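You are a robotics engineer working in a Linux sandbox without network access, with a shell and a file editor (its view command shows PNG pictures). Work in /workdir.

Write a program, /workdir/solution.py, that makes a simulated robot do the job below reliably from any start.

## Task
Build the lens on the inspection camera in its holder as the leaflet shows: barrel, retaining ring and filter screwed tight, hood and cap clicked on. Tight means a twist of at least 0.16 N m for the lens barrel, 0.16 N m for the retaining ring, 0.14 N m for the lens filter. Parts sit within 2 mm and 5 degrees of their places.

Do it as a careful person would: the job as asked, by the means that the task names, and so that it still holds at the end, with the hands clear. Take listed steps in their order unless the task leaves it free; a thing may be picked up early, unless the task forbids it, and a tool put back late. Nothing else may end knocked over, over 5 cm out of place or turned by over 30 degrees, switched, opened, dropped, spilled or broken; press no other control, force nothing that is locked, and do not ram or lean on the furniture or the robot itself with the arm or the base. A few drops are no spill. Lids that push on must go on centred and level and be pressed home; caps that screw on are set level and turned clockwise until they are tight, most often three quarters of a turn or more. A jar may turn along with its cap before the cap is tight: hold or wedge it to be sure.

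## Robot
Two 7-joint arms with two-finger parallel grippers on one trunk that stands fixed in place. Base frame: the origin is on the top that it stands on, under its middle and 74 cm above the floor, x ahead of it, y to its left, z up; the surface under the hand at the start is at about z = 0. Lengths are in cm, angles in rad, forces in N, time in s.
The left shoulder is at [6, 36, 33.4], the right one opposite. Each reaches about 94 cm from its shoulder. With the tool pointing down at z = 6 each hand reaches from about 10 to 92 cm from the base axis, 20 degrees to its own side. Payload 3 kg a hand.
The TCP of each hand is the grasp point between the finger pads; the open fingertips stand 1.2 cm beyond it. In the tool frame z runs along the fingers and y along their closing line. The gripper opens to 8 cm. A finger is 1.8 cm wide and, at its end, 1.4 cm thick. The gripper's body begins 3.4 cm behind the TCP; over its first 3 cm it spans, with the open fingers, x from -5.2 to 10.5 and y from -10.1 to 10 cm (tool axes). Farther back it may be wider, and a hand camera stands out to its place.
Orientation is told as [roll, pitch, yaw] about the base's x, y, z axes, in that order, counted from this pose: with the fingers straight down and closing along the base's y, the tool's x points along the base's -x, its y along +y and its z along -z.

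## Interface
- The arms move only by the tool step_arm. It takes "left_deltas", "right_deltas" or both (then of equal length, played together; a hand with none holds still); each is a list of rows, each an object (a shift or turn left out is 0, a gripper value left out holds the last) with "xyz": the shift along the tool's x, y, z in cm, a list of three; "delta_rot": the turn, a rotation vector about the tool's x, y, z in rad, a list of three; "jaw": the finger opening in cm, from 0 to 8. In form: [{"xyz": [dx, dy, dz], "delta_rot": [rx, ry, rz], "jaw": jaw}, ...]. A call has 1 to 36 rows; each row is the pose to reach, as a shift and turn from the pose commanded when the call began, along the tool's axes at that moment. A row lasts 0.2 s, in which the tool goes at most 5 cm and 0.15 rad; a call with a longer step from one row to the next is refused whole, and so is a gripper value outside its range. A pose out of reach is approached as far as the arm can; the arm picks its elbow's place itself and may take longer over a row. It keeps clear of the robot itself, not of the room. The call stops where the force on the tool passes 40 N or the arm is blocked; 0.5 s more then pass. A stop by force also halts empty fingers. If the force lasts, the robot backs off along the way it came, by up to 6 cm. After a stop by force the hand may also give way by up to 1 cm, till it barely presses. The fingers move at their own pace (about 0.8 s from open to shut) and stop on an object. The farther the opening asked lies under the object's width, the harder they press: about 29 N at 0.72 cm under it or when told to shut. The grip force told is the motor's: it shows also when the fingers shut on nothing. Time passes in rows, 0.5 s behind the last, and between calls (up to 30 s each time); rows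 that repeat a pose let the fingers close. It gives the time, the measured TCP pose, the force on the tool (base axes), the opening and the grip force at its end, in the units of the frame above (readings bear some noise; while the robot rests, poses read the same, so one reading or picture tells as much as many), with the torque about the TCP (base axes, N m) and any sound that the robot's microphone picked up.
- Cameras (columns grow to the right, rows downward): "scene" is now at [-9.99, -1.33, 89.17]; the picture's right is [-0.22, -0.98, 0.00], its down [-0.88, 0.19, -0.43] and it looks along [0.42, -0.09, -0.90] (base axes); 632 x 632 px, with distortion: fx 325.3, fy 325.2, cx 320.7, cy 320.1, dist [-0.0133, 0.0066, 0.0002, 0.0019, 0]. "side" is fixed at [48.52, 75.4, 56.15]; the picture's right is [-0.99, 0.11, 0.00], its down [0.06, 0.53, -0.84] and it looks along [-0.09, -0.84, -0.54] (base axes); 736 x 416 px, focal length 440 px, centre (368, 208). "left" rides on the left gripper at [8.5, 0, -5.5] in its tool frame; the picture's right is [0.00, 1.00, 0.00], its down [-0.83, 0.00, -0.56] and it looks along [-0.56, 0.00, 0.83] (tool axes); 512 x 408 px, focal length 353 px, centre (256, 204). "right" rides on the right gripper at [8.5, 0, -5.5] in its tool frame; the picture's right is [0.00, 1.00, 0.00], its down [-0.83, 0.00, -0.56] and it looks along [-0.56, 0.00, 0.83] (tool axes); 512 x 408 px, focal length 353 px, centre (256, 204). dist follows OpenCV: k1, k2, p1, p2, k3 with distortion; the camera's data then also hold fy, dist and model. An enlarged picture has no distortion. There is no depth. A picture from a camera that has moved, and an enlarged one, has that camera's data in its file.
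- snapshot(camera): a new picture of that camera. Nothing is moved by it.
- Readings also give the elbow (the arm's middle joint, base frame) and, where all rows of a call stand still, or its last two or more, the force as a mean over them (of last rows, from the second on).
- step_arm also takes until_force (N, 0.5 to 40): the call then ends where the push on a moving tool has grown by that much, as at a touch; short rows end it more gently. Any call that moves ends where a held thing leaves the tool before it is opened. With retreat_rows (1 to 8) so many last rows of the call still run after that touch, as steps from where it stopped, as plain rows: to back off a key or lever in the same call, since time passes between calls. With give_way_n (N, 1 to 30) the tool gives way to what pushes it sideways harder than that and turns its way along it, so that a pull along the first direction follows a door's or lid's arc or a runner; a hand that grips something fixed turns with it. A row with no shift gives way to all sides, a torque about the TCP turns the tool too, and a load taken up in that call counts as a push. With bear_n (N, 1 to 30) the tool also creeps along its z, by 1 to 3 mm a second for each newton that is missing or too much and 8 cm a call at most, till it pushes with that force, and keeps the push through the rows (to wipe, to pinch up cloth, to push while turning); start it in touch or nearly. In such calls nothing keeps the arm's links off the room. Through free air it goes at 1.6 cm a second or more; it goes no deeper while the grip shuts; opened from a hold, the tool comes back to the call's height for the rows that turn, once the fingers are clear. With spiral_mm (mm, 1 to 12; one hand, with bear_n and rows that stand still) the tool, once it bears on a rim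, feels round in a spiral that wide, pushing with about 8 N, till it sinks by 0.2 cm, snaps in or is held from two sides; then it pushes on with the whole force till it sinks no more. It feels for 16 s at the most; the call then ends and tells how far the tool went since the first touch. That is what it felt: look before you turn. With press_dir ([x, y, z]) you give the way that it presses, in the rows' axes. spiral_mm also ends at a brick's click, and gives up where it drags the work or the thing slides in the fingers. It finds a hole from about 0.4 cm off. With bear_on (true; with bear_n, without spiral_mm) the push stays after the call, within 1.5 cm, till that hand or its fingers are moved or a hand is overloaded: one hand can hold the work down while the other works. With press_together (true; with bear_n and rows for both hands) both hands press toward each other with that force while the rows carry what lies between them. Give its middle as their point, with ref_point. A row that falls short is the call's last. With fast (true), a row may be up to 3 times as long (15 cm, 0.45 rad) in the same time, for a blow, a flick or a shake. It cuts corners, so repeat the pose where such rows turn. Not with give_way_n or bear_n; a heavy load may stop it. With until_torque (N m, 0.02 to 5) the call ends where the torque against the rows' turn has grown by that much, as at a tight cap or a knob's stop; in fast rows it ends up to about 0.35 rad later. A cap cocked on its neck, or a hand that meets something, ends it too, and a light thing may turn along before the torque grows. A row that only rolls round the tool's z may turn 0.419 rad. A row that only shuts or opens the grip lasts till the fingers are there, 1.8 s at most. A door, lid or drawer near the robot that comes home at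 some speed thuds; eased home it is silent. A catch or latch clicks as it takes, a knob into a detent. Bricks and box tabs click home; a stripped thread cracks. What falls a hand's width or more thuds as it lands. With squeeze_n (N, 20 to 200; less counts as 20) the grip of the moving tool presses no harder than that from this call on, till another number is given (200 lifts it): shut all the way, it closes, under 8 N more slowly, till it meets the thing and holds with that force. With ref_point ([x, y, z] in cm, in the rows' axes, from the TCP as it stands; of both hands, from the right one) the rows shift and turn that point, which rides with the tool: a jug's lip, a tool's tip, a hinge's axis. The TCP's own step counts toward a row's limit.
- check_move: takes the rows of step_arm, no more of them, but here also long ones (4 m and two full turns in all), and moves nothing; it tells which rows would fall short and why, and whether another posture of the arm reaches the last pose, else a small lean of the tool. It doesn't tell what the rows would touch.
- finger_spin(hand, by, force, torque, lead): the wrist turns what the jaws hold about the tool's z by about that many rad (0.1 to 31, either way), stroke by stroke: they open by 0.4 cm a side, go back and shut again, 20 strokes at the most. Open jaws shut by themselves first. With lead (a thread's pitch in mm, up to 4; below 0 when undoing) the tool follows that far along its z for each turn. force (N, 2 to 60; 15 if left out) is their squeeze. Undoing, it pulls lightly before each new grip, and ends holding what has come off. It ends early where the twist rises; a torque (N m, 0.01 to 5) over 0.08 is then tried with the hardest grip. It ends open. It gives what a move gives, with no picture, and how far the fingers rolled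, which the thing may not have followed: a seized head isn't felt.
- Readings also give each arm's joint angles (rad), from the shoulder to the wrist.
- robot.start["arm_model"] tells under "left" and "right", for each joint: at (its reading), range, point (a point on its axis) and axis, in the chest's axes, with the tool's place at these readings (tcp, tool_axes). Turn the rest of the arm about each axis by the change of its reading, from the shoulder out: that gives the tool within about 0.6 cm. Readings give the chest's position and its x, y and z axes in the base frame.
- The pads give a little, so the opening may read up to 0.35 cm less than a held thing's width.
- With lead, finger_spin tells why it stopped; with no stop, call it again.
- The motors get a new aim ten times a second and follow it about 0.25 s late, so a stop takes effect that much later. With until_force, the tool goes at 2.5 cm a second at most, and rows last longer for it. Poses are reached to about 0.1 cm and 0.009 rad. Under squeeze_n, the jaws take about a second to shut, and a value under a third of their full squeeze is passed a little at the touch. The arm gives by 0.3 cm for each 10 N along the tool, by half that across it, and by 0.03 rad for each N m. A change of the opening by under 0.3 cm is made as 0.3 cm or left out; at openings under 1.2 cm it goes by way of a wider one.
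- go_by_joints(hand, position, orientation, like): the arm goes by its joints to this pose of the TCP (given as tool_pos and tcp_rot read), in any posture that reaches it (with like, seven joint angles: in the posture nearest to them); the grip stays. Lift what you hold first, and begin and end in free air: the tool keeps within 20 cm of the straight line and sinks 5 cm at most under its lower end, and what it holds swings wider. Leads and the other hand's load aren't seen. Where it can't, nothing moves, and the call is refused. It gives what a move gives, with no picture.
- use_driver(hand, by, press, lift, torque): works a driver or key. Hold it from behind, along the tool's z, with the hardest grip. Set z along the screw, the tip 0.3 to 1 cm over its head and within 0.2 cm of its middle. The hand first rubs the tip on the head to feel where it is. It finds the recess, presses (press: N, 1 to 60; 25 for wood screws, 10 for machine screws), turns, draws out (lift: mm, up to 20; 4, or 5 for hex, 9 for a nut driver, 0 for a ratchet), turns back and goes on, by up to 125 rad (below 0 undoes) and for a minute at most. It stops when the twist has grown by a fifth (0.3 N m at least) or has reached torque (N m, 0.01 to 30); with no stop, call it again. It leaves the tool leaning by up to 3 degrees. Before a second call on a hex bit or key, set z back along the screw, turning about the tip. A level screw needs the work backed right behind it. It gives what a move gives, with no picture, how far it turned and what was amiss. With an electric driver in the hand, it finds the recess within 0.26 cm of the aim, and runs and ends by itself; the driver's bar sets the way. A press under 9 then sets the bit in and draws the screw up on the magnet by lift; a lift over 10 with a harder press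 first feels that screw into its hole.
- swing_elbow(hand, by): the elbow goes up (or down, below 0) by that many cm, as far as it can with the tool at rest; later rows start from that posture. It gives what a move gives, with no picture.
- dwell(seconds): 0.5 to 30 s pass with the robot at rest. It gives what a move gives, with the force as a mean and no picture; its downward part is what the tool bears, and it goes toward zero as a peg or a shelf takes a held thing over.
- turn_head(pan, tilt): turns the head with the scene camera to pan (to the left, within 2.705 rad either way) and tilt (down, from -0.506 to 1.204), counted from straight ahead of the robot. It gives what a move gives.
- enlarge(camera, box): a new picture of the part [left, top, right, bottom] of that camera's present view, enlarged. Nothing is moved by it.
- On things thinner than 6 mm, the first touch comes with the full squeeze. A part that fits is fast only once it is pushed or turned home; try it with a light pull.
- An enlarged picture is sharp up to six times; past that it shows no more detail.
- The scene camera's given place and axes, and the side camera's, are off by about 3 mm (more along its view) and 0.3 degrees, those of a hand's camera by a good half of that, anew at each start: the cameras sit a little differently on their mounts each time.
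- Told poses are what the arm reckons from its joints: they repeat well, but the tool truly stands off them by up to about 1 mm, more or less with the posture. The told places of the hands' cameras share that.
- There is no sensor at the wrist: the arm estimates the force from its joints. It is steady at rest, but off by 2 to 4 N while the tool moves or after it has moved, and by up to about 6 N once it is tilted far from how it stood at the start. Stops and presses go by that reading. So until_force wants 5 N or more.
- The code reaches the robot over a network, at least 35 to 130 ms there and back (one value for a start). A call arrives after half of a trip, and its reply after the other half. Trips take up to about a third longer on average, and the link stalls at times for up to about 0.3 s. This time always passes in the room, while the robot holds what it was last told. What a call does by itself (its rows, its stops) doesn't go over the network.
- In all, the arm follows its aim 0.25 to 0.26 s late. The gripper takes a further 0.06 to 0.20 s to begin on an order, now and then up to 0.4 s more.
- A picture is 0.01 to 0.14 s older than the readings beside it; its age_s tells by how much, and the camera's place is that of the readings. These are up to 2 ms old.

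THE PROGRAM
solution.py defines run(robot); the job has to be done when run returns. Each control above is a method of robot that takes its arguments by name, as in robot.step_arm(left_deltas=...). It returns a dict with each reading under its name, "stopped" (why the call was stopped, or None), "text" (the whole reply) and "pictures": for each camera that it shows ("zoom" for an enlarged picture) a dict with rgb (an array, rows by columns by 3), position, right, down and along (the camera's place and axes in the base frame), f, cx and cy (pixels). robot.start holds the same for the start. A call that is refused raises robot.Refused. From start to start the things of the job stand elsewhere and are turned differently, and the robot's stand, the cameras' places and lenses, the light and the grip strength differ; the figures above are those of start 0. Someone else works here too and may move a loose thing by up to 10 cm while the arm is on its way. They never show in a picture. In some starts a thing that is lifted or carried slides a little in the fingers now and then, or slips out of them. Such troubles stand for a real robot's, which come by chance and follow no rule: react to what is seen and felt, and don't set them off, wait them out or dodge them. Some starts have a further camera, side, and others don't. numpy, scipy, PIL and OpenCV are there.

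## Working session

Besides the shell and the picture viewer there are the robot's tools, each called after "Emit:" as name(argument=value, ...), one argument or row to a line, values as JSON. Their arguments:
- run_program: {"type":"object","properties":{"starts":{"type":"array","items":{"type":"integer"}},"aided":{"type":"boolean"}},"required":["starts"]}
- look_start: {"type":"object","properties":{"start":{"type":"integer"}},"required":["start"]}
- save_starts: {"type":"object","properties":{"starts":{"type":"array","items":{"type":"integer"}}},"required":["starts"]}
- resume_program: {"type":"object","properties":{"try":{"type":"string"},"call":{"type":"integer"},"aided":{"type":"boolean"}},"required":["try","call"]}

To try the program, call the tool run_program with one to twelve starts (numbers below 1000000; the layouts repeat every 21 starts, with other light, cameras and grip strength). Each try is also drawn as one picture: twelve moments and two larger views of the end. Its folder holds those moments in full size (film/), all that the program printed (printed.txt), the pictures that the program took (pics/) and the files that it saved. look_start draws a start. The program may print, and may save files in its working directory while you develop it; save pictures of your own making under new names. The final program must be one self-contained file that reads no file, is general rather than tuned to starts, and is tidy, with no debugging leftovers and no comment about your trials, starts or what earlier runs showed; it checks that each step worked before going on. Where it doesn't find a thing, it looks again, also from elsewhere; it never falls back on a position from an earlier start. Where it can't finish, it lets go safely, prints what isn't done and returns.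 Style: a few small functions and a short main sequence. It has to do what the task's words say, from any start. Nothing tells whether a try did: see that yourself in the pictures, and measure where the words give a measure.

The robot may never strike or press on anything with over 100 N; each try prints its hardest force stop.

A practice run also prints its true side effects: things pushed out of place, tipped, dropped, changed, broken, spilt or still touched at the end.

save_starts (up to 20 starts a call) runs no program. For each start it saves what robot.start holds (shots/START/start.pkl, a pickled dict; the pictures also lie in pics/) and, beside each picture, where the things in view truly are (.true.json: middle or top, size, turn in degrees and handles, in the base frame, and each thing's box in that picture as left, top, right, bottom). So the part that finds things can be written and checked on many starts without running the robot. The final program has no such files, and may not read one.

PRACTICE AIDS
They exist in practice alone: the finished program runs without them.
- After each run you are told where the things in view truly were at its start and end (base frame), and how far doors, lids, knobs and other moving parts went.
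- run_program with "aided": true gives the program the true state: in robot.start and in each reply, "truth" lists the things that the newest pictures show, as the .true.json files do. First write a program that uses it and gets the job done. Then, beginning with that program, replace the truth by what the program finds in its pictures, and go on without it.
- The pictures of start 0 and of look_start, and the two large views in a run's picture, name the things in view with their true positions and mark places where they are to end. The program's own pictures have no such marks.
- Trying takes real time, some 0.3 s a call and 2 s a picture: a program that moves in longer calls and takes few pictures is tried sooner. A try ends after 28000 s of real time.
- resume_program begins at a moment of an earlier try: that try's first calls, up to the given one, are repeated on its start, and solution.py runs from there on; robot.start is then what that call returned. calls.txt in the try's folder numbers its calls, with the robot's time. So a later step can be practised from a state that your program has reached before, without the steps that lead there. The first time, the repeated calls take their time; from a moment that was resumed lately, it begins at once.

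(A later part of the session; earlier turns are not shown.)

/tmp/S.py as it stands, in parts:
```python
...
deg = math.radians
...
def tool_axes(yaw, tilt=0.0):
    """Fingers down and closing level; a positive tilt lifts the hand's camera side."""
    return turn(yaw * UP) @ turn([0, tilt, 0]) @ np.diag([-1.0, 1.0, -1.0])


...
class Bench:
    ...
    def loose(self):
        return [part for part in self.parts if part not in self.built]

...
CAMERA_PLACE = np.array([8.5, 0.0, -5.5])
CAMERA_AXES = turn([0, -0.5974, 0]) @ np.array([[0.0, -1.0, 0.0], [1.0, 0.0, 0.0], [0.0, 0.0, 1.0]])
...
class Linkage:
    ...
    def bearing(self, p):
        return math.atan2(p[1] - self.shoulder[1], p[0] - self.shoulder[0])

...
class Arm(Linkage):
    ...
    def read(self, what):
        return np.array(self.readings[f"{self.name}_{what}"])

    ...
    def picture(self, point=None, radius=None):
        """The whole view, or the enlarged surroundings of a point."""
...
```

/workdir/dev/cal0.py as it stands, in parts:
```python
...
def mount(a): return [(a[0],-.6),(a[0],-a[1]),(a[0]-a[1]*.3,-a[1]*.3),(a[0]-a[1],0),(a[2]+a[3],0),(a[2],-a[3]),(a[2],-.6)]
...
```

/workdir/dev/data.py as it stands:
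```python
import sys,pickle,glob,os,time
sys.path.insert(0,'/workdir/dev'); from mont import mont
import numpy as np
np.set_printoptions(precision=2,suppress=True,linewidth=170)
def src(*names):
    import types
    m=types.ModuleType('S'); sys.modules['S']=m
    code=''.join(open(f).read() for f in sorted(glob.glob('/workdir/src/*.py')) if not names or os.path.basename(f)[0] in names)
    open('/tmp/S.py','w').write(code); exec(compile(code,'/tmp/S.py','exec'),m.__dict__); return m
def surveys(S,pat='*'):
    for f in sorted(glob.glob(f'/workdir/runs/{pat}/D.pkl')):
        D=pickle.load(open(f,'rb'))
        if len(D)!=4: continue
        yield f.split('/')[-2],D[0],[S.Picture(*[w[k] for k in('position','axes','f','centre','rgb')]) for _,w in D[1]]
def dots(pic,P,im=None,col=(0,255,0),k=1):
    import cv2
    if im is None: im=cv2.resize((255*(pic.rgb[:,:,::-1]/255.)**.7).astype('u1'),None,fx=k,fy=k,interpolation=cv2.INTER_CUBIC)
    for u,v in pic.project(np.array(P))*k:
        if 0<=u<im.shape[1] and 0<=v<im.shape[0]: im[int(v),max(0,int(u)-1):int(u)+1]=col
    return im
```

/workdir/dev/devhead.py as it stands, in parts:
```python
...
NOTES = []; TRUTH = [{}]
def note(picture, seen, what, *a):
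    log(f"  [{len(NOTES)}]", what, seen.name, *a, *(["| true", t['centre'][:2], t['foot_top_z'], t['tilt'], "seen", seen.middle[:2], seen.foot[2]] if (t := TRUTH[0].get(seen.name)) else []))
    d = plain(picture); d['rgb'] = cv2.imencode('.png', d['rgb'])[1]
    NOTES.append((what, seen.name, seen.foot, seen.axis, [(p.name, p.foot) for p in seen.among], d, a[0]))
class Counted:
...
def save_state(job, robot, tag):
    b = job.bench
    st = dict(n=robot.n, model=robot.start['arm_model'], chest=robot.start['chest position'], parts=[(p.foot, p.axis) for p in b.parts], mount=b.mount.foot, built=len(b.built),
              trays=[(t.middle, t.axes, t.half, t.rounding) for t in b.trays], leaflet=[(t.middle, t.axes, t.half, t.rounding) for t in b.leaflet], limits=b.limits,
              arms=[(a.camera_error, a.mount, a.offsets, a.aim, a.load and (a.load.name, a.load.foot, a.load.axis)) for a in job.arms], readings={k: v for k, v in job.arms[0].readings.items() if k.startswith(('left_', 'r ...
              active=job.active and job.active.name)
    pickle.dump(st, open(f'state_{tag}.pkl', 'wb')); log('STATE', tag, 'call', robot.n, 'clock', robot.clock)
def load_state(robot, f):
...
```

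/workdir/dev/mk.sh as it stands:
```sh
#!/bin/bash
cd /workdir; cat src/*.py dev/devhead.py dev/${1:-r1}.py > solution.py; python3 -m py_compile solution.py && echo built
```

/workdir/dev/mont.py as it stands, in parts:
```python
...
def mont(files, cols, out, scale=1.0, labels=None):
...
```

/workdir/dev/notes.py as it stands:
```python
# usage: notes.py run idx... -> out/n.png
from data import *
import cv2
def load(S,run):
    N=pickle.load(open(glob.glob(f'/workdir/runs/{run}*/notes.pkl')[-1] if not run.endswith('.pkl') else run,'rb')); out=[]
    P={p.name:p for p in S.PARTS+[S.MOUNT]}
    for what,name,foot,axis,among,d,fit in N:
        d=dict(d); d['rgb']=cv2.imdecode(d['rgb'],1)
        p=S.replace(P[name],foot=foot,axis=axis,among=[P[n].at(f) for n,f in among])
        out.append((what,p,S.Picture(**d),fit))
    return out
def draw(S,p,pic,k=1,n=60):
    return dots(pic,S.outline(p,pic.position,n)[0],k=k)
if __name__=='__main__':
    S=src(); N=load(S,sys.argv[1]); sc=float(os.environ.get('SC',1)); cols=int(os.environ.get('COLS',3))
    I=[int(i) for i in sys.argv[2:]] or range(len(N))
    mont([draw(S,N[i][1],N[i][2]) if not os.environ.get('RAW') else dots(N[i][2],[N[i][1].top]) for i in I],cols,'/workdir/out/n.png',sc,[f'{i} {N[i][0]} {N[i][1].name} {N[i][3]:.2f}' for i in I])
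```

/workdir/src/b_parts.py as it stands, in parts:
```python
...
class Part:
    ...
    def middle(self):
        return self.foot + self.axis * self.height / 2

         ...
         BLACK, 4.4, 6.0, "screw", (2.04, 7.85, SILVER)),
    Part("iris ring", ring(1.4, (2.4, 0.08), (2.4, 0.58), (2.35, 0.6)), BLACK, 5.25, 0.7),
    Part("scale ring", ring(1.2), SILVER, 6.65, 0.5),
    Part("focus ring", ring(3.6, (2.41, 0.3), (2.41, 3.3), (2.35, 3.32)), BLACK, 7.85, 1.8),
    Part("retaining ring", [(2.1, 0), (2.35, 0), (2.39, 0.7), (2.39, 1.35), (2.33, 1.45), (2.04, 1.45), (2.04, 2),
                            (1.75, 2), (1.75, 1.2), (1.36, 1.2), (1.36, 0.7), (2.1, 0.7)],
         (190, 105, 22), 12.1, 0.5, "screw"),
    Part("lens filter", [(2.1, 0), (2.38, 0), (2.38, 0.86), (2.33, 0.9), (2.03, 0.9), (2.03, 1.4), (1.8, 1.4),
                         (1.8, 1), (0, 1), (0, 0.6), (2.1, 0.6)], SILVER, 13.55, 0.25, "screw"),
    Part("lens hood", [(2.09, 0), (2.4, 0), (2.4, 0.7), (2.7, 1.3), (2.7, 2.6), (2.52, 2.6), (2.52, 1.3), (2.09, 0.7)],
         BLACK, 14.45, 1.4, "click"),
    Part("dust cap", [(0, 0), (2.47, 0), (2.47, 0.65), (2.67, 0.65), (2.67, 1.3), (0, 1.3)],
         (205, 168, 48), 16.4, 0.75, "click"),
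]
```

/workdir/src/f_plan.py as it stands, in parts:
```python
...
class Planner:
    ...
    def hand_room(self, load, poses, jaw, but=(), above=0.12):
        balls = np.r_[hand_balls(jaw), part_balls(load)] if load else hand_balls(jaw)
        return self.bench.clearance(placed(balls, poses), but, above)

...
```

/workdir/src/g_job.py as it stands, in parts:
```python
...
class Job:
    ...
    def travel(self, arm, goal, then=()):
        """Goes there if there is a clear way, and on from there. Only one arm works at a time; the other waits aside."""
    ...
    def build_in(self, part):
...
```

```bash
cd /workdir && cut -c1-250 runs/030_start0/printed.txt | grep -v miss
```

```text
  spin 17.45 7 [-0.07 -0.05 -0.29] [   0.6   -1.2 -100.3] None
   ! 483 finger_spin the twist at the wrist rose to the torque asked for
  spin 7.37 5 [-0.05 -0.04 -0.07] [ 0.  -0.3 22.7] the twist at the wrist rose to the torque asked for
  [0] verify lens barrel 0.48 [ 0.09  0.02 -0.09] [-0.32 -0.17] | true [30.8, -12.8] [4.4, 12.6] 0 seen [ 30.87 -12.74] 4.31
STATE 8 call 485 clock 576.0
take iris ring right twist -0.0 z [-0.66  0.24 -0.71] jaw 8 awkward 4.57 [ 18.64 -40.65   2.03] [-0.27  0.06 -0.08  2.88  0.01  0.99 -0.01]
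  [1] inspect iris ring 0.4 [-0.14 -0.28  0.  ] | true [18.1, -42.0] [0.0, 1.4] 0 seen [ 18.07 -42.11] -0.0
  gap 4.59 23.0 [0.06 0.01 0.  ] None
  [2] held iris ring 0.71 [ 0.06 -0.   -0.02] [ 0.48 -0.    0.48] | true [18.4, -41.0] [2.5, 3.9] 0 seen [ 18.41 -40.92] 2.61
put down 0.0 [-0.69  0.2  -0.7 ] [ 34.09 -44.02   2.78]
   ! 504 step_arm stopped in row 11 (right hand): touch
   stopped in row 11 (right hand): the force on the tool changed by as much as was asked; the commanded pose now lies on the row's line, as far along as the tool got [ 33.97 -43.99   0.84]
take iris ring right twist 0.07 z [ 0.  0. -1.] jaw 6.2 awkward 0.0 [ 33.97 -43.98   2.7 ] [-1.04  0.29  0.91  2.56  2.6  -0.46 -2.45]
  [3] inspect iris ring 0.6 [ 0.07 -0.01  0.  ] | true [34.0, -44.0] [0.8, 2.2] 0 seen [ 34.04 -44.  ] 0.8
  gap 4.62 22.9 [-0.03  0.04  0.02] None
  [4] held iris ring 0.64 [ 0.05  0.02 -0.05] [1.25 0.11 0.02] | true [34.1, -44.0] [3.3, 4.8] 0 seen [ 34.08 -43.98] 3.38
  refused [ 48.03 -27.51  11.65] [-0.02  0.1   0.35  2.68  1.17  0.1  -1.08]
  [5] held iris ring 0.65 [-0.05 -0.01  0.02] [ 0.2  -0.09  0.01] | true [34.5, -9.3] [14.0, 15.5] 2 seen [34.52 -9.26] 14.09
  [6] top front lens cell 0.88 [ 0.04 -0.01 -0.  ] | true [30.9, -12.8] [11.1, 12.7] 0 seen [ 30.84 -12.76] 11.1
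  lowered [0.01 0.03 2.54] False [-0.4  1.7  1. ]
  [7] verify iris ring 0.49 [ 0.05  0.13 -0.8 ] [0.14 0.11] | true [30.8, -12.8] [5.3, 6.7] 0 seen [ 30.86 -12.62] 4.45
STATE 9 call 536 clock 632.6
take scale ring right twist 0.07 z [ 0.  0. -1.] jaw 6.1 awkward 3.5 [ 25.6  -50.1    2.95] [-1.68  0.22  1.23  2.72  2.59 -0.41 -2.4 ]
  [8] inspect scale ring 0.56 [-0.06 -0.18  0.  ] | true [25.5, -50.3] [0.8, 2.0] 0 seen [ 25.54 -50.28] 0.8
  gap 4.56 22.0 [-0.02  0.02  0.01] None
  [9] held scale ring 0.69 [ 0.04 -0.02 -0.03] [ 1.19 -0.13  0.02] | true [25.5, -50.3] [3.3, 4.6] 0 seen [ 25.49 -50.25] 3.38
put down 0.0 [-0.02  0.01 -1.  ] [ 34.07 -46.01   2.91]
   ! 556 step_arm stopped in row 11 (right hand): touch
   stopped in row 11 (right hand): the force on the tool changed by as much as was asked; the commanded pose now lies on the row's line, as far along as the tool got [ 34.   -46.01   0.83]
take scale ring right twist 0.01 z [ 0.  0. -1.] jaw 6.1 awkward 0.0 [ 34.   -46.01   2.5 ] [-1.06  0.31  0.85  2.52  2.6  -0.47 -2.53]
  [10] inspect scale ring 0.53 [ 0.07 -0.03  0.  ] | true [34.0, -46.1] [0.8, 2.0] 0 seen [ 34.07 -46.05] 0.8
  gap 4.59 23.4 [-0.02  0.03 -0.01] None
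  [11] held scale ring 0.69 [ 0.04 -0.01 -0.06] [ 1.08 -0.17  0.01] | true [34.0, -46.1] [3.3, 4.5] 0 seen [ 34.01 -46.01] 3.31
  refused [ 48.7  -28.86  11.75] [-0.03  0.11  0.32  2.67  1.18  0.1  -1.13]
  [12] held scale ring 0.66 [-0.02 -0.01  0.04] [ 0.33 -0.13  0.01] | true [34.4, -9.4] [14.0, 15.3] 1 seen [34.42 -9.32] 14.07
  [13] top front lens cell 0.92 [ 0.07 -0.05 -0.  ] | true [30.9, -12.8] [11.1, 12.7] 0 seen [ 30.87 -12.8 ] 11.1
  lowered [-0.06  0.03  1.34] False [-0.3  0.6  0.8]
  [14] verify scale ring 0.56 [ 0.1   0.06 -0.48] [ 0.13 -0.04] | true [30.7, -12.8] [6.7, 7.9] 0 seen [ 30.9  -12.69] 6.17
STATE 10 call 585 clock 686.3
take focus ring right twist 0.36 z [ 0.  0. -1.] jaw 6.22 awkward 0.0 [ 39.2  -23.56   3.8 ] [ 0.31 -0.07  0.05  2.87  0.01  0.33  0.35]
  [15] inspect focus ring 0.48 [-0.18 -0.12  0.  ] | true [39.0, -23.7] [0.8, 4.4] 0 seen [ 39.02 -23.68] 0.8
  gap 4.71 22.9 [0.03 0.01 0.05] None
  [16] held focus ring 0.71 [ 0.01  0.02 -0.07] [0.59 0.01 0.  ] | true [39.0, -23.7] [3.3, 6.9] 0 seen [ 38.96 -23.69] 3.34
  [17] held focus ring 0.74 [-0.03 -0.06 -0.05] [0.08 0.21 0.  ] | true [34.5, -9.3] [14.1, 17.8] 1 seen [34.49 -9.27] 14.21
  [18] top front lens cell 0.9 [ 0.05 -0.02  0.  ] | true [30.8, -12.8] [11.1, 12.7] 0 seen [ 30.85 -12.77] 11.1
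   ! 611 step_arm stopped in row 36 (right hand): touch
  lowered [-0.01 -0.01  0.22] True [1.2 0.6 2.2]
  [19] verify focus ring 0.56 [-0.07 -0.01  0.33] [2.08 1.15] | true [30.8, -12.8] [7.9, 11.5] 0 seen [ 30.8  -12.73] 8.18
STATE 11 call 614 clock 716.5
take retaining ring left twist -1.42 z [ 0.  0. -1.] jaw 6.18 awkward 0.0 [ 17.9  -22.23   1.7 ] [ 1.33  0.5   0.04  2.05 -0.03  0.59 -1.4 ]
  [20] inspect retaining ring 0.36 [-0.23  0.03 -0.  ] | true [17.7, -22.2] [0.0, 2.0] 0 seen [ 17.67 -22.2 ] -0.0
  gap 4.62 22.4 [ 0.03  0.02 -0.02] None
  [21] held retaining ring 0.59 [-0.1  -0.01  0.1 ] [ 0.08 -0.22  0.  ] | true [17.6, -22.2] [2.5, 4.5] 0 seen [ 17.57 -22.19] 2.32
  [22] held retaining ring 0.55 [0.04 0.02 0.06] [-0.12 -0.29  0.  ] | true [33.1, -17.1] [14.3, 16.3] 0 seen [ 33.19 -17.17] 14.11
  [23] top front lens cell 0.86 [-0.02 -0.   -0.  ] | true [30.8, -12.8] [11.1, 12.7] 0 seen [ 30.84 -12.79] 11.1
  lowered [-0.05 -0.04 -0.15] False [ 2.4 -0.8  3. ]
  spin 17.99 7 [ 0.09 -0.12 -0.21] [ -0.2   0.4 287.4] None
   ! 646 finger_spin the twist at the wrist rose to the torque asked for
  spin 7.23 5 [ 0.12 -0.03  0.01] [  -1.2   -0.9 -220.8] the twist at the wrist rose to the torque asked for
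  [24] verify retaining ring 0.65 [-0.04 -0.02 -0.53] [-0.5  -1.13] | true [30.8, -12.8] [11.7, 13.7] 0 seen [ 30.81 -12.83] 11.57
STATE 12 call 648 clock 856.0
take lens filter right twist 0.29 z [ 0.  0. -1.] jaw 6.16 awkward 0.0 [ 29.83 -58.64   1.45] [-0.67 -0.03 -0.09  2.94  0.01  0.23  0.28]
  [25] inspect lens filter 0.67 [-0.15 -0.22 -0.  ] | true [29.7, -58.9] [0.0, 1.4] 0 seen [ 29.67 -58.86] -0.0
  gap 4.62 22.5 [ 0.05  0.05 -0.06] None
  [26] held lens filter 0.75 [-0.12 -0.02  0.08] [-0.17 -0.21  0.  ] | true [29.7, -58.9] [2.6, 4.0] 0 seen [ 29.78 -58.96] 2.51
  [27] held lens filter 0.71 [-0.05 -0.02 -0.03] [ 0.09  0.   -0.  ] | true [34.4, -9.4] [15.7, 17.1] 0 seen [34.49 -9.26] 15.63
  [28] top retaining ring 0.39 [-0.05 -0.07 -0.  ] | true [30.8, -12.8] [11.7, 13.7] 0 seen [ 30.76 -12.82] 12.1
  lowered [ 0.07  0.04 -0.16] False [1.2 1.9 1.8]
  spin 17.99 7 [ 0.15  0.16 -0.15] [   1.1   -0.3 -155.2] None
   ! 677 finger_spin the twist at the wrist rose to the torque asked for
  spin 0.94 2 [ 0.13  0.11 -0.08] [ 0.2 -0.9 75.3] the twist at the wrist rose to the torque asked for
  [29] verify lens filter 0.74 [ 0.02  0.03 -0.48] [0.53 0.24] | true [30.8, -12.8] [13.1, 14.5] 0 seen [ 30.83 -12.72] 13.07
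STATE 13 call 679 clock 968.5
take lens hood right twist -0.09 z [ 0.  0. -1.] jaw 6.8 awkward 0.0 [ 49.02 -39.7    2.6 ] [-0.07  0.14 -0.01  2.63  0.    0.37 -0.08]
  [30] inspect lens hood 0.65 [-0.09 -0.07 -0.  ] | true [48.9, -39.8] [0.0, 2.6] 0 seen [ 48.92 -39.78] -0.0
  gap 5.33 23.3 [ 0.08  0.06 -0.01] None
  [31] held lens hood 0.69 [-0.02  0.02  0.03] [ 0.37 -0.12  0.  ] | true [48.8, -39.8] [2.5, 5.1] 0 seen [ 48.87 -39.69] 2.5
  [32] held lens hood 0.72 [-0.03 -0.03 -0.03] [ 0.08 -0.24  0.  ] | true [34.4, -9.3] [16.4, 19.1] 0 seen [34.46 -9.23] 16.44
  [33] top lens filter 0.43 [-0.36 -0.09 -0.  ] | true [30.8, -12.8] [13.1, 14.5] 0 seen [ 30.45 -12.84] 13.55
   ! 705 step_arm stopped in row 7 (right hand): touch
  lowered [-0.06 -0.06  0.06] True [-0.3  1.5  2.9]
   ~ 706 heard: thud
  press [ 0.17 -0.   -2.64] [-3.8 -5.3 29.9] ['clock: 998.4']
STATE end call 710 clock 999.6
Traceback (most recent call last):
  File "solution.py", line 1245, in run
    job.build_in(part); save_state(job, robot, len(job.bench.built))
    ~~~~~~~~~~~~^^^^^^
  File "solution.py", line 1184, in build_in
    arm.rise(max(entry[2], part.seat + part.height) + 3.5 - arm.aim[0][2], jaw=8)
    ~~~~~~~~^^^^^^^^^^^^^^^^^^^^^^^^^^^^^^^^^^^^^^^^^^^^^^^^^^^^^^^^^^^^^^^^^^^^^
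  File "solution.py", line 771, in rise
    self.go([raised(self.aim, by)], step=2, **options)
    ~~~~~~~^^^^^^^^^^^^^^^^^^^^^^^^^^^^^^^^^^^^^^^^^^^
  File "solution.py", line 737, in go
    raise Trouble(f"the {self.name} hand did not arrive: {stopped or 'out of reach'}")
<run_path>.Trouble: the right hand did not arrive: out of reach
```

```bash
cd /workdir && COLS=4 SC=0.8 python3 dev/notes.py 030 0 7 14 19 20 21 24 25 26 28 29 33
```

```text
(no output)
```

View /workdir/out/n.png

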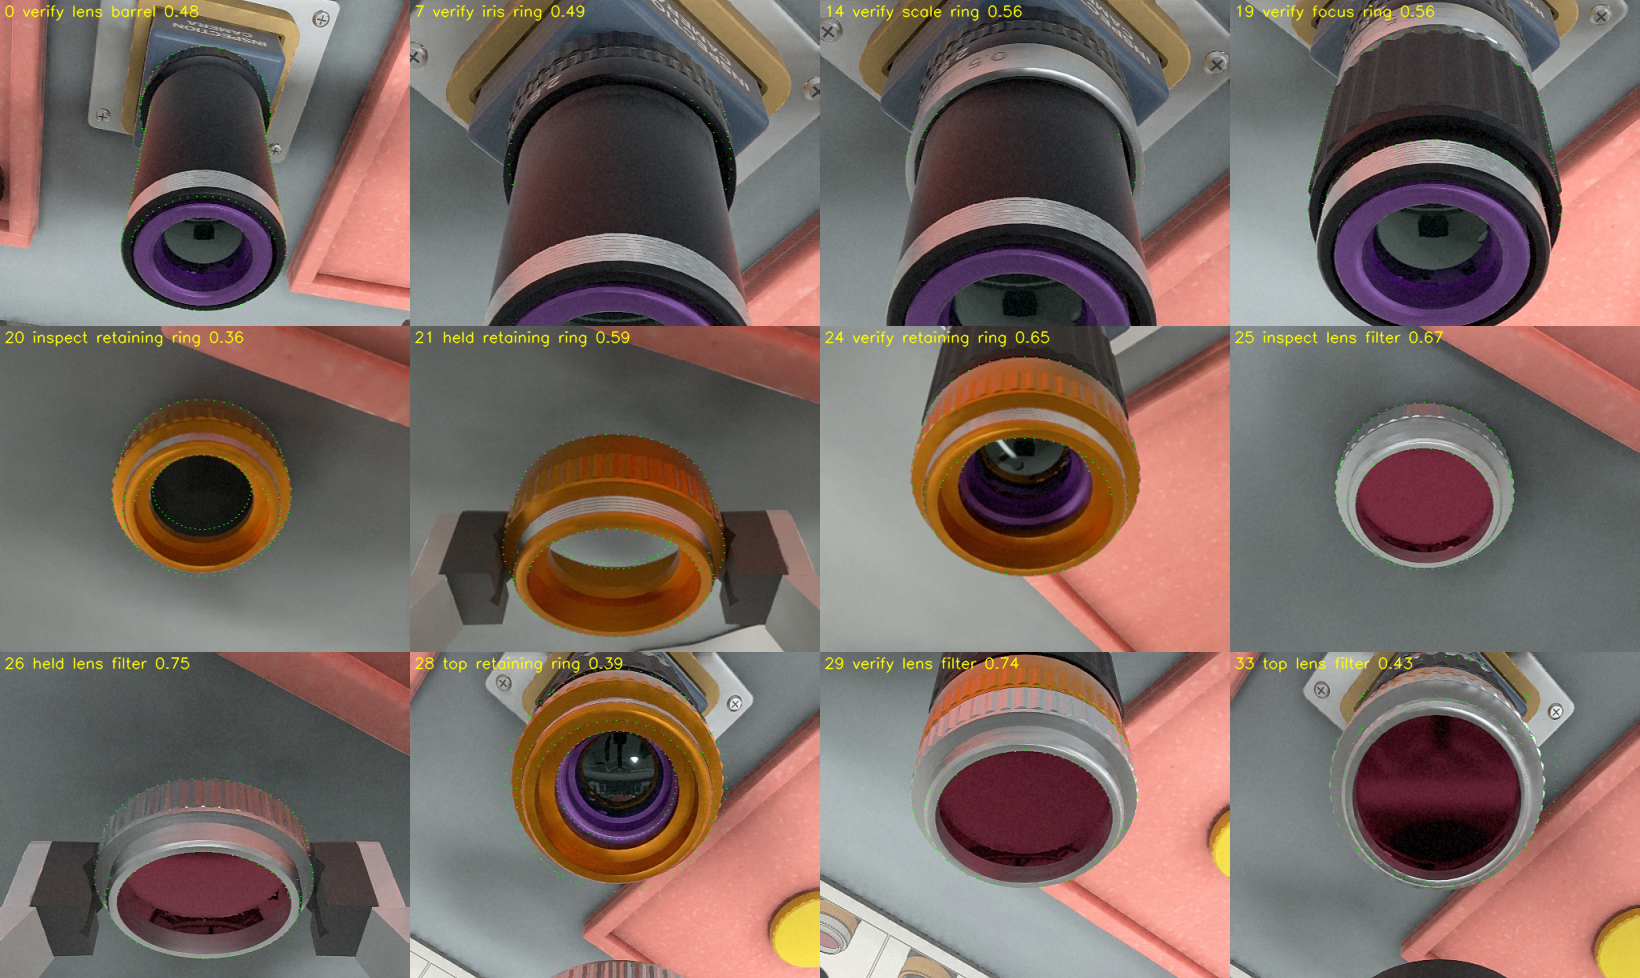

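```bash
cd /workdir && python3 - <<'E'
p='src/b_parts.py'; s=open(p).read()
s=s.replace("BLACK, 5.25, 0.7","BLACK, 5.3, 0.7").replace("SILVER, 6.65, 0.5","SILVER, 6.7, 0.5").replace("BLACK, 7.85, 1.8","BLACK, 7.9, 1.8")
s=s.replace("(190, 105, 22), 12.1,","(190, 105, 22), 11.7,").replace("SILVER, 13.55,","SILVER, 13.1,").replace("BLACK, 14.45,","BLACK, 14.0,").replace("(205, 168, 48), 16.4,","(205, 168, 48), 15.95,")
open(p,'w').write(s)
E
cp runs/030_start0/state_8.pkl dev/state.pkl; cat > dev/e10.py <<'E'


def photos(job, part, tilts=(34, 10, -20, -50), z=None, radius=3.3):
    arm = job.active
    target = np.r_[arm.mount[:2], z or part.middle[2]]
    for tilt in tilts:
        for dist, tw in itertools.product((14, 16, 19, 22), (0, 0.7, -0.7, 1.4, -1.4)):
            R = tool_axes(arm.bearing(target) + tw, deg(tilt))
            p = target - dist * (R @ CAMERA_AXES)[:, 2] - R @ CAMERA_PLACE
            if job.planner.hand_room(None, [(p, R)], 8)[0] > 0.8 and job.travel(arm, (p, R)):
                note(arm.picture(target, radius), part, f"photo{tilt}", dist); break


def run(robot):
    robot = Counted(robot)
    try:
        job = load_state(robot, '/workdir/dev/state.pkl')
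        photos(job, job.bench.built[-1], z=11.5); photos(job, job.bench.built[-1], (-10, -40,), z=5.5)
        for part in job.bench.loose():
            job.build_in(part); save_state(job, robot, len(job.bench.built))
            photos(job, part, (-10, -40) if part.seat < 11 else (34, 10, -20, -50))
    finally:
        save_state(job, robot, 'end')
        pickle.dump(NOTES, open('notes.pkl', 'wb'))
E
dev/mk.sh e10
```

```text
built
```

Emit:
resume_program(
  try="030_start0",
  call=485,
  aided=true,
)

```text
start 0: the program crashed; ended at 1175 s after 345 calls; force stops 0; side effects: none; picture: runs/031_start0/film.png
truly, at the start (base frame, cm): rear lens cell middle [48.9, 31.8, 0.7], turned 146.0 degrees; short spacer middle [45.3, -12.6, 0.6], turned -172.0 degrees; second lens cell middle [9.9, -10.2, 0.8], turned -55.0 degrees; aperture stop middle [38.8, -8.2, 0.7], turned -129.0 degrees; third lens cell middle [19.1, -12.1, 0.7], turned -47.0 degrees; long spacer middle [13.6, 6.1, 0.9], turned 151.0 degrees; front lens cell middle [28.0, 22.9, 1.6], turned 147.0 degrees; iris ring middle [18.1, -42.0, 0.7], turned -3.0 degrees; scale ring middle [25.5, -50.3, 1.4], turned -52.0 degrees; focus ring middle [39.0, -23.7, 2.6], turned 153.0 degrees; lens barrel middle [36.6, -46.7, 3.0], turned -155.0 degrees; retaining ring middle [17.7, -22.2, 1.0], turned -25.0 degrees; lens filter middle [29.7, -58.9, 0.7], turned -177.0 degrees; lens hood middle [48.9, -39.8, 1.3], turned 0.0 degrees; dust cap middle [32.4, 4.8, 1.5], turned 18.0 degrees; kit tray middle [32.0, -37.3, 0.9], turned -90.0 degrees
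truly, at the end (base frame, cm): iris ring middle [30.8, -12.8, 6.0], turned 64.0 degrees; scale ring middle [30.8, -12.8, 7.3], turned 45.0 degrees; focus ring middle [30.8, -12.8, 9.7], turned 134.0 degrees; lens barrel middle [30.8, -12.8, 8.5], turned -147.0 degrees; retaining ring middle [30.8, -12.8, 12.7], turned 71.0 degrees; lens filter middle [30.8, -12.8, 13.8], turned -73.0 degrees; lens hood middle [53.0, -45.1, 1.3], turned 4.0 degrees; dust cap middle [32.4, 4.8, 1.5], turned 18.0 degrees; kit tray middle [32.1, -37.2, 0.9], turned -90.0 degrees; leaflet middle [60.5, -11.2, 13.3], turned -92.0 degrees; inspection camera middle [30.8, -12.8, 3.0], turned -90.0 degrees
spect lens filter 0.66 [-0.15 -0.24 -0.  ] | true [29.7, -58.9] [0.0, 1.4] 0 seen [ 29.68 -58.88] -0.0
  gap 4.62 22.9 [ 0.01 -0.05  0.01] None
  [41] held lens filter 0.76 [-0.09 -0.01  0.07] [-0.18  0.16  0.  ] | true [29.6, -58.9] [2.5, 3.9] 0 seen [ 29.67 -58.96] 2.43
  [42] held lens filter 0.66 [-0.13  0.11 -0.03] [-0.97 -0.14  0.01] | true [34.4, -9.3] [15.3, 16.8] 0 seen [34.48 -9.16] 15.19
  [43] top retaining ring 0.63 [-0.02 -0.01 -0.  ] | true [30.8, -12.8] [11.7, 13.7] 0 seen [ 30.79 -12.76] 11.7
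  miss [-0.12 -0.14 -0.  ]
   ! 791 step_arm stopped in row 8 (right hand): touch
  lowered [0.01 0.13 0.15] True [-0.3  2.3  3.3]
  spin 17.99 7 [0.02 0.08 0.02] [   0.9    1.4 -155.9] None
   ! 795 finger_spin the twist at the wrist rose to the torque asked for
  spin 2.63 4 [ 0.06  0.06 -0.1 ] [-0.1 -1.4 86.1] the twist at the wrist rose to the torque asked for
  [44] verify lens filter 0.68 [ 0.07  0.08 -0.07] [ 0.45 -0.14] | true [30.8, -12.8] [13.1, 14.5] 0 seen [ 30.88 -12.67] 13.03
STATE 13 call 797 clock 1141.5
  [45] photo34 lens filter 14 | true [30.8, -12.8] [13.1, 14.5] 0 seen [ 30.81 -12.75] 13.1
  [46] photo10 lens filter 14 | true [30.8, -12.8] [13.1, 14.5] 0 seen [ 30.81 -12.75] 13.1
  [47] photo-20 lens filter 14 | true [30.8, -12.8] [13.1, 14.5] 0 seen [ 30.81 -12.75] 13.1
  [48] photo-50 lens filter 14 | true [30.8, -12.8] [13.1, 14.5] 0 seen [ 30.81 -12.75] 13.1
take lens hood right twist -0.09 z [ 0.  0. -1.] jaw 6.8 awkward 0.0 [ 49.02 -39.7    2.6 ] [-0.08  0.14 -0.01  2.62  0.    0.37 -0.09]
  [49] inspect lens hood 0.0 [0. 0. 0.] | true [53.0, -45.1] [0.0, 2.6] 0 seen [ 49.02 -39.7 ] -0.0
STATE end call 827 clock 1174.8
Traceback (most recent call last):
  File "solution.py", line 1255, in run
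    job.build_in(part); save_state(job, robot, len(job.bench.built))
    ~~~~~~~~~~~~^^^^^^
  File "solution.py", line 1175, in build_in
    arm = self.fetch(part)
  File "solution.py", line 1102, in fetch
    arm, awkward = self.take(part)
                   ~~~~~~~~~^^^^^^
  File "solution.py", line 1059, in take
    self.inspect(arm, part)
    ~~~~~~~~~~~~^^^^^^^^^^^
  File "solution.py", line 1044, in inspect
    raise Trouble(f"the {part.name} is not where it was")
<run_path>.Trouble: the lens hood is not where it was
```

```bash
cd /workdir && cut -c1-200 runs/031_start0/printed.txt | grep -v 'miss\|held\|inspect\|gap\|take\|put down\|stopped in row'
```

```text
  [0] photo34 lens barrel 14 | true [30.8, -12.8] [4.4, 12.6] 0 seen [ 30.81 -12.75] 4.4
  [1] photo10 lens barrel 14 | true [30.8, -12.8] [4.4, 12.6] 0 seen [ 30.81 -12.75] 4.4
  [2] photo-20 lens barrel 14 | true [30.8, -12.8] [4.4, 12.6] 0 seen [ 30.81 -12.75] 4.4
  [3] photo-50 lens barrel 14 | true [30.8, -12.8] [4.4, 12.6] 0 seen [ 30.81 -12.75] 4.4
  [4] photo-10 lens barrel 14 | true [30.8, -12.8] [4.4, 12.6] 0 seen [ 30.81 -12.75] 4.4
  [5] photo-40 lens barrel 14 | true [30.8, -12.8] [4.4, 12.6] 0 seen [ 30.81 -12.75] 4.4
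  refused [ 47.83 -27.33  11.62] [-0.01  0.1   0.34  2.69  1.16  0.1  -1.07]
  [11] top front lens cell 0.9 [ 0.04 -0.01  0.  ] | true [30.9, -12.8] [11.1, 12.7] 0 seen [ 30.84 -12.76] 11.1
  lowered [-0.05  0.04  2.49] False [0.2 1.2 3.3]
  [12] verify iris ring 0.57 [-0.02  0.01 -0.8 ] [1.73 0.44] | true [30.8, -12.8] [5.3, 6.7] 0 seen [ 30.81 -12.73] 4.5
STATE 9 call 579 clock 692.8
  [13] photo-10 iris ring 14 | true [30.8, -12.8] [5.3, 6.7] 0 seen [ 30.81 -12.75] 5.3
  [14] photo-40 iris ring 14 | true [30.8, -12.8] [5.3, 6.7] 0 seen [ 30.81 -12.75] 5.3
  refused [ 34.04 -46.02   4.43] [-0.66  0.42  0.44  2.49  2.6  -0.33 -2.53]
  refused [ 48.78 -28.77  11.86] [-0.03  0.11  0.32  2.67  1.19  0.1  -1.13]
  [20] top front lens cell 0.85 [0.1  0.02 0.  ] | true [30.9, -12.8] [11.1, 12.7] 0 seen [ 30.91 -12.73] 11.1
  lowered [0.   0.01 1.31] False [-0.1  0.   2.2]
  [21] verify scale ring 0.45 [ 0.07  0.04 -0.48] [0.22 0.02] | true [30.8, -12.8] [6.7, 7.9] 0 seen [ 30.87 -12.71] 6.22
STATE 10 call 653 clock 779.7
  [22] photo-10 scale ring 14 | true [30.8, -12.8] [6.7, 7.9] 0 seen [ 30.81 -12.75] 6.7
  [23] photo-40 scale ring 14 | true [30.8, -12.8] [6.7, 7.9] 0 seen [ 30.81 -12.75] 6.7
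  [27] top front lens cell 0.85 [ 0.1   0.01 -0.  ] | true [30.9, -12.8] [11.1, 12.7] 0 seen [ 30.91 -12.74] 11.1
  lowered [-0.03 -0.01  0.12] True [-1.8 -0.5  0.5]
  [28] verify focus ring 0.44 [-0.09 -0.04  0.34] [1.8  1.46] | true [30.8, -12.8] [7.9, 11.5] 0 seen [ 30.77 -12.74] 8.24
STATE 11 call 704 clock 839.1
  [29] photo-10 focus ring 14 | true [30.8, -12.8] [7.9, 11.5] 0 seen [ 30.81 -12.75] 7.9
  [30] photo-40 focus ring 14 | true [30.8, -12.8] [7.9, 11.5] 0 seen [ 30.81 -12.75] 7.9
  [34] top front lens cell 0.91 [ 0.01  0.02 -0.  ] | true [30.8, -12.8] [11.1, 12.7] 0 seen [ 30.87 -12.76] 11.1
  lowered [ 0.03 -0.12  0.17] True [ 0.3 -0.6  1.5]
  spin 17.99 7 [ 0.02 -0.09 -0.15] [  1.4   0.9 287.1] None
   ! 751 finger_spin the twist at the wrist rose to the torque asked for
  spin 7.23 5 [ 0.01 -0.07 -0.01] [   1.7    0.9 -218.7] the twist at the wrist rose to the torque asked for
  [35] verify retaining ring 0.65 [-0.04 -0.02 -0.11] [-0.62 -1.  ] | true [30.8, -12.8] [11.7, 13.7] 0 seen [ 30.81 -12.82] 11.59
STATE 12 call 753 clock 1003.1
  [36] photo34 retaining ring 14 | true [30.8, -12.8] [11.7, 13.7] 0 seen [ 30.86 -12.78] 11.7
  [37] photo10 retaining ring 14 | true [30.8, -12.8] [11.7, 13.7] 0 seen [ 30.86 -12.78] 11.7
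  [38] photo-20 retaining ring 14 | true [30.8, -12.8] [11.7, 13.7] 0 seen [ 30.86 -12.78] 11.7
  [39] photo-50 retaining ring 14 | true [30.8, -12.8] [11.7, 13.7] 0 seen [ 30.86 -12.78] 11.7
  [43] top retaining ring 0.63 [-0.02 -0.01 -0.  ] | true [30.8, -12.8] [11.7, 13.7] 0 seen [ 30.79 -12.76] 11.7
  lowered [0.01 0.13 0.15] True [-0.3  2.3  3.3]
  spin 17.99 7 [0.02 0.08 0.02] [   0.9    1.4 -155.9] None
   ! 795 finger_spin the twist at the wrist rose to the torque asked for
  spin 2.63 4 [ 0.06  0.06 -0.1 ] [-0.1 -1.4 86.1] the twist at the wrist rose to the torque asked for
  [44] verify lens filter 0.68 [ 0.07  0.08 -0.07] [ 0.45 -0.14] | true [30.8, -12.8] [13.1, 14.5] 0 seen [ 30.88 -12.67] 13.03
STATE 13 call 797 clock 1141.5
  [45] photo34 lens filter 14 | true [30.8, -12.8] [13.1, 14.5] 0 seen [ 30.81 -12.75] 13.1
  [46] photo10 lens filter 14 | true [30.8, -12.8] [13.1, 14.5] 0 seen [ 30.81 -12.75] 13.1
  [47] photo-20 lens filter 14 | true [30.8, -12.8] [13.1, 14.5] 0 seen [ 30.81 -12.75] 13.1
  [48] photo-50 lens filter 14 | true [30.8, -12.8] [13.1, 14.5] 0 seen [ 30.81 -12.75] 13.1
STATE end call 827 clock 1174.8
Traceback (most recent call last):
  File "solution.py", line 1255, in run
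    job.build_in(part); save_state(job, robot, len(job.bench.built))
    ~~~~~~~~~~~~^^^^^^
  File "solution.py", line 1175, in build_in
    arm = self.fetch(part)
  File "solution.py", line 1102, in fetch
    raise Trouble(f"the {part.name} is not where it was")
<run_path>.Trouble: the lens hood is not where it was
```

```bash
cd /workdir && ls runs/031_start0/film runs/031_start0/pics | head -40; python3 - <<'E'
import json,glob
for f in sorted(glob.glob('/workdir/runs/031_start0/pics/*.true.json'))[-60:]:
    T=json.load(open(f)); T=T if isinstance(T,list) else T.get('things',T)
    print(f.split('/')[-1],[(t['name'][:6],t['centre']) for t in T if 'hood' in t['name'] or 'tray' in t['name']])
E
```

```text
runs/031_start0/film:
00_460s.png
01_532s.png
02_606s.png
03_639s.png
04_674s.png
05_748s.png
06_788s.png
07_881s.png
08_959s.png
09_1010s.png
10_1165s.png
11_1175s.png

runs/031_start0/pics:
536_zoom.json
536_zoom.png
539_zoom.json
539_zoom.png
542_zoom.json
542_zoom.png
547_zoom.json
547_zoom.png
555_zoom.json
555_zoom.png
565_zoom.json
565_zoom.png
574_zoom.json
574_zoom.png
587_zoom.json
587_zoom.png
592_zoom.json
592_zoom.png
609_zoom.json
609_zoom.png
614_zoom.json
614_zoom.png
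625_zoom.json
625_zoom.png
626_zoom.json
```

View /workdir/runs/031_start0/film.png

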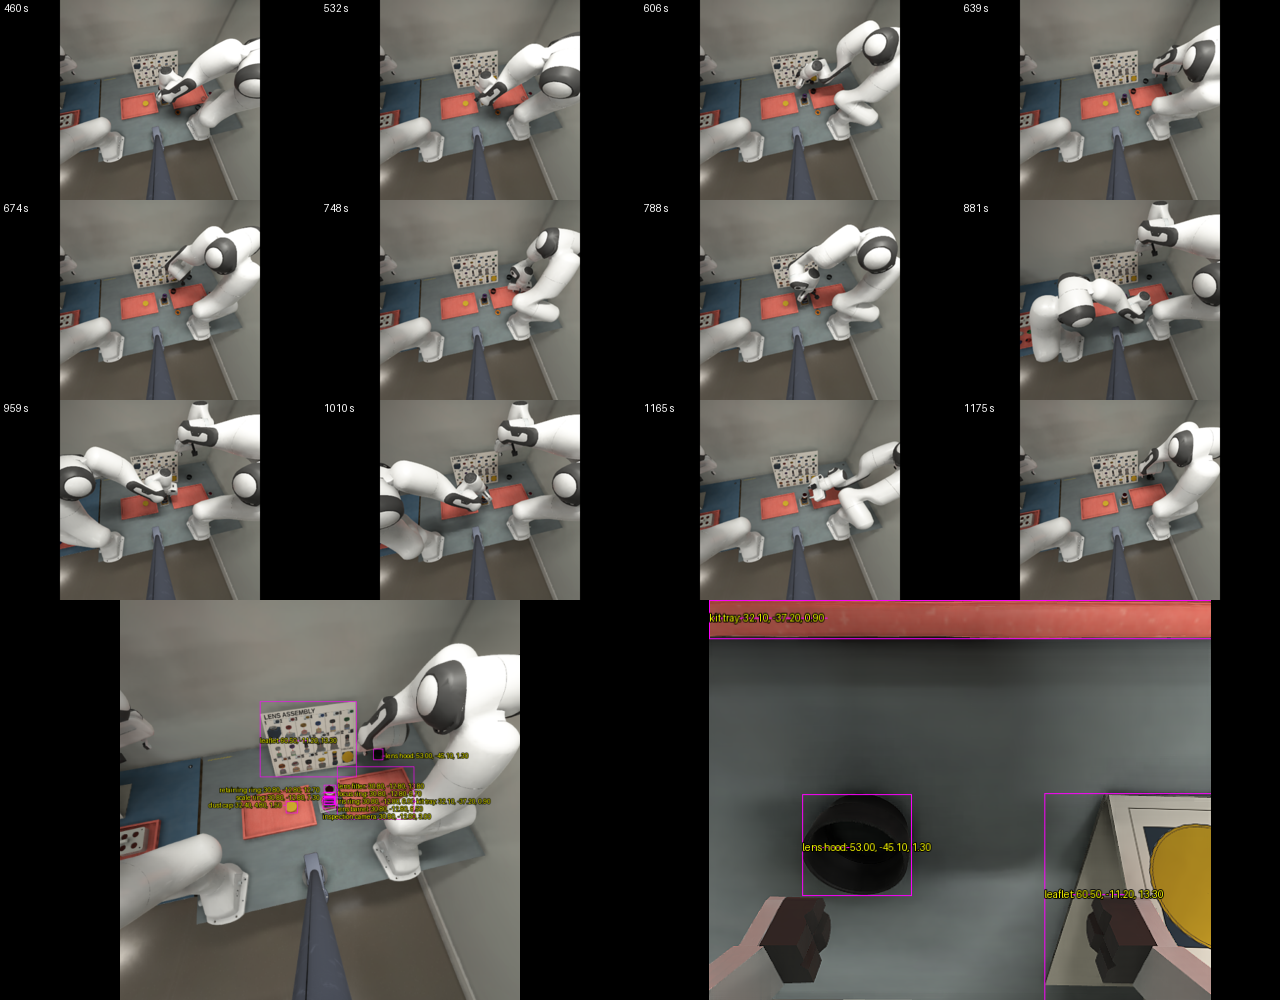

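```bash
cd /workdir && python3 - <<'E'
import cv2,glob,numpy as np,sys
sys.path.insert(0,'dev'); from mont import mont
F=sorted(glob.glob('runs/031_start0/film/*.png'))
I=[cv2.imread(f) for f in F]; print(I[0].shape)
h=I[0].shape[0]; k=h/632
mont([cv2.resize(i[int(200*k):int(360*k),int(330*k):int(510*k)],None,fx=2.2/k,fy=2.2/k,interpolation=cv2.INTER_CUBIC) for i in I],4,'out/n.png',1,[f[-9:] for f in F])
E
```

```text
(400, 640, 3)
```

View /workdir/out/n.png

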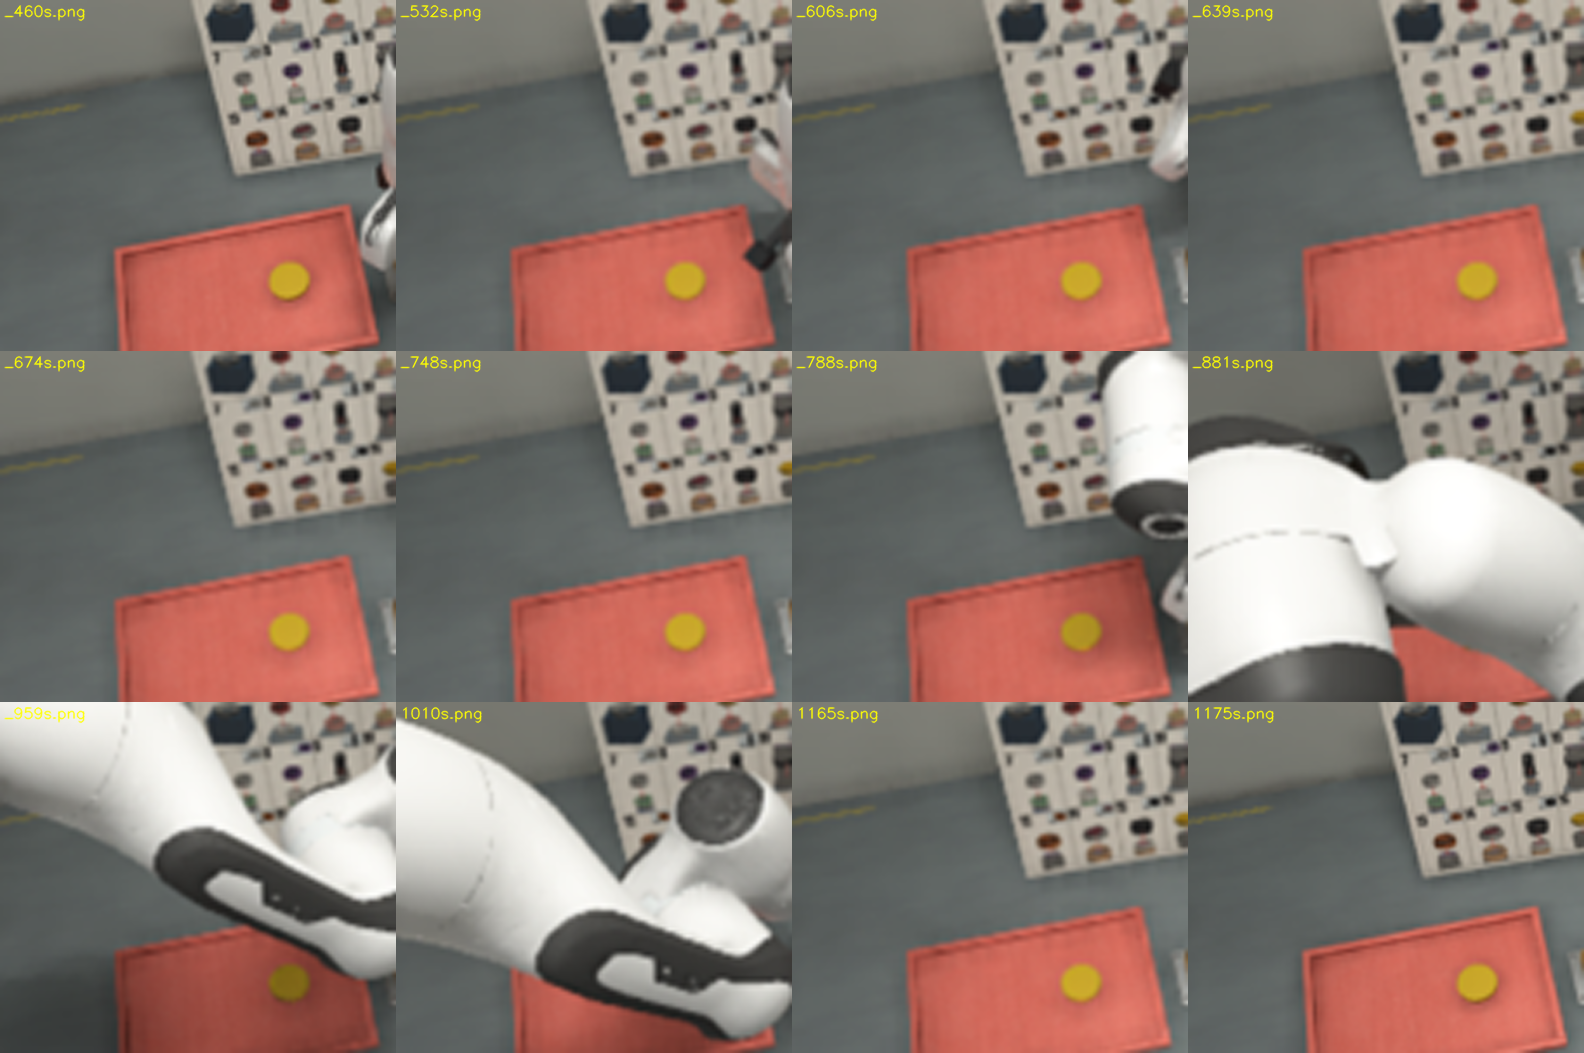

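```bash
cd /workdir && python3 - <<'E'
import cv2,glob,numpy as np,sys
sys.path.insert(0,'dev'); from mont import mont
F=sorted(glob.glob('runs/031_start0/film/*.png'))
I=[cv2.imread(f)[:,120:520] for f in F]
k=400/632
mont([cv2.resize(i[int(200*k):int(350*k),int(330*k):int(510*k)],None,fx=1.6/k,fy=1.6/k,interpolation=cv2.INTER_CUBIC) for i in I],4,'out/n.png',1,[f[-9:] for f in F])
E
```

```text
(no output)
```

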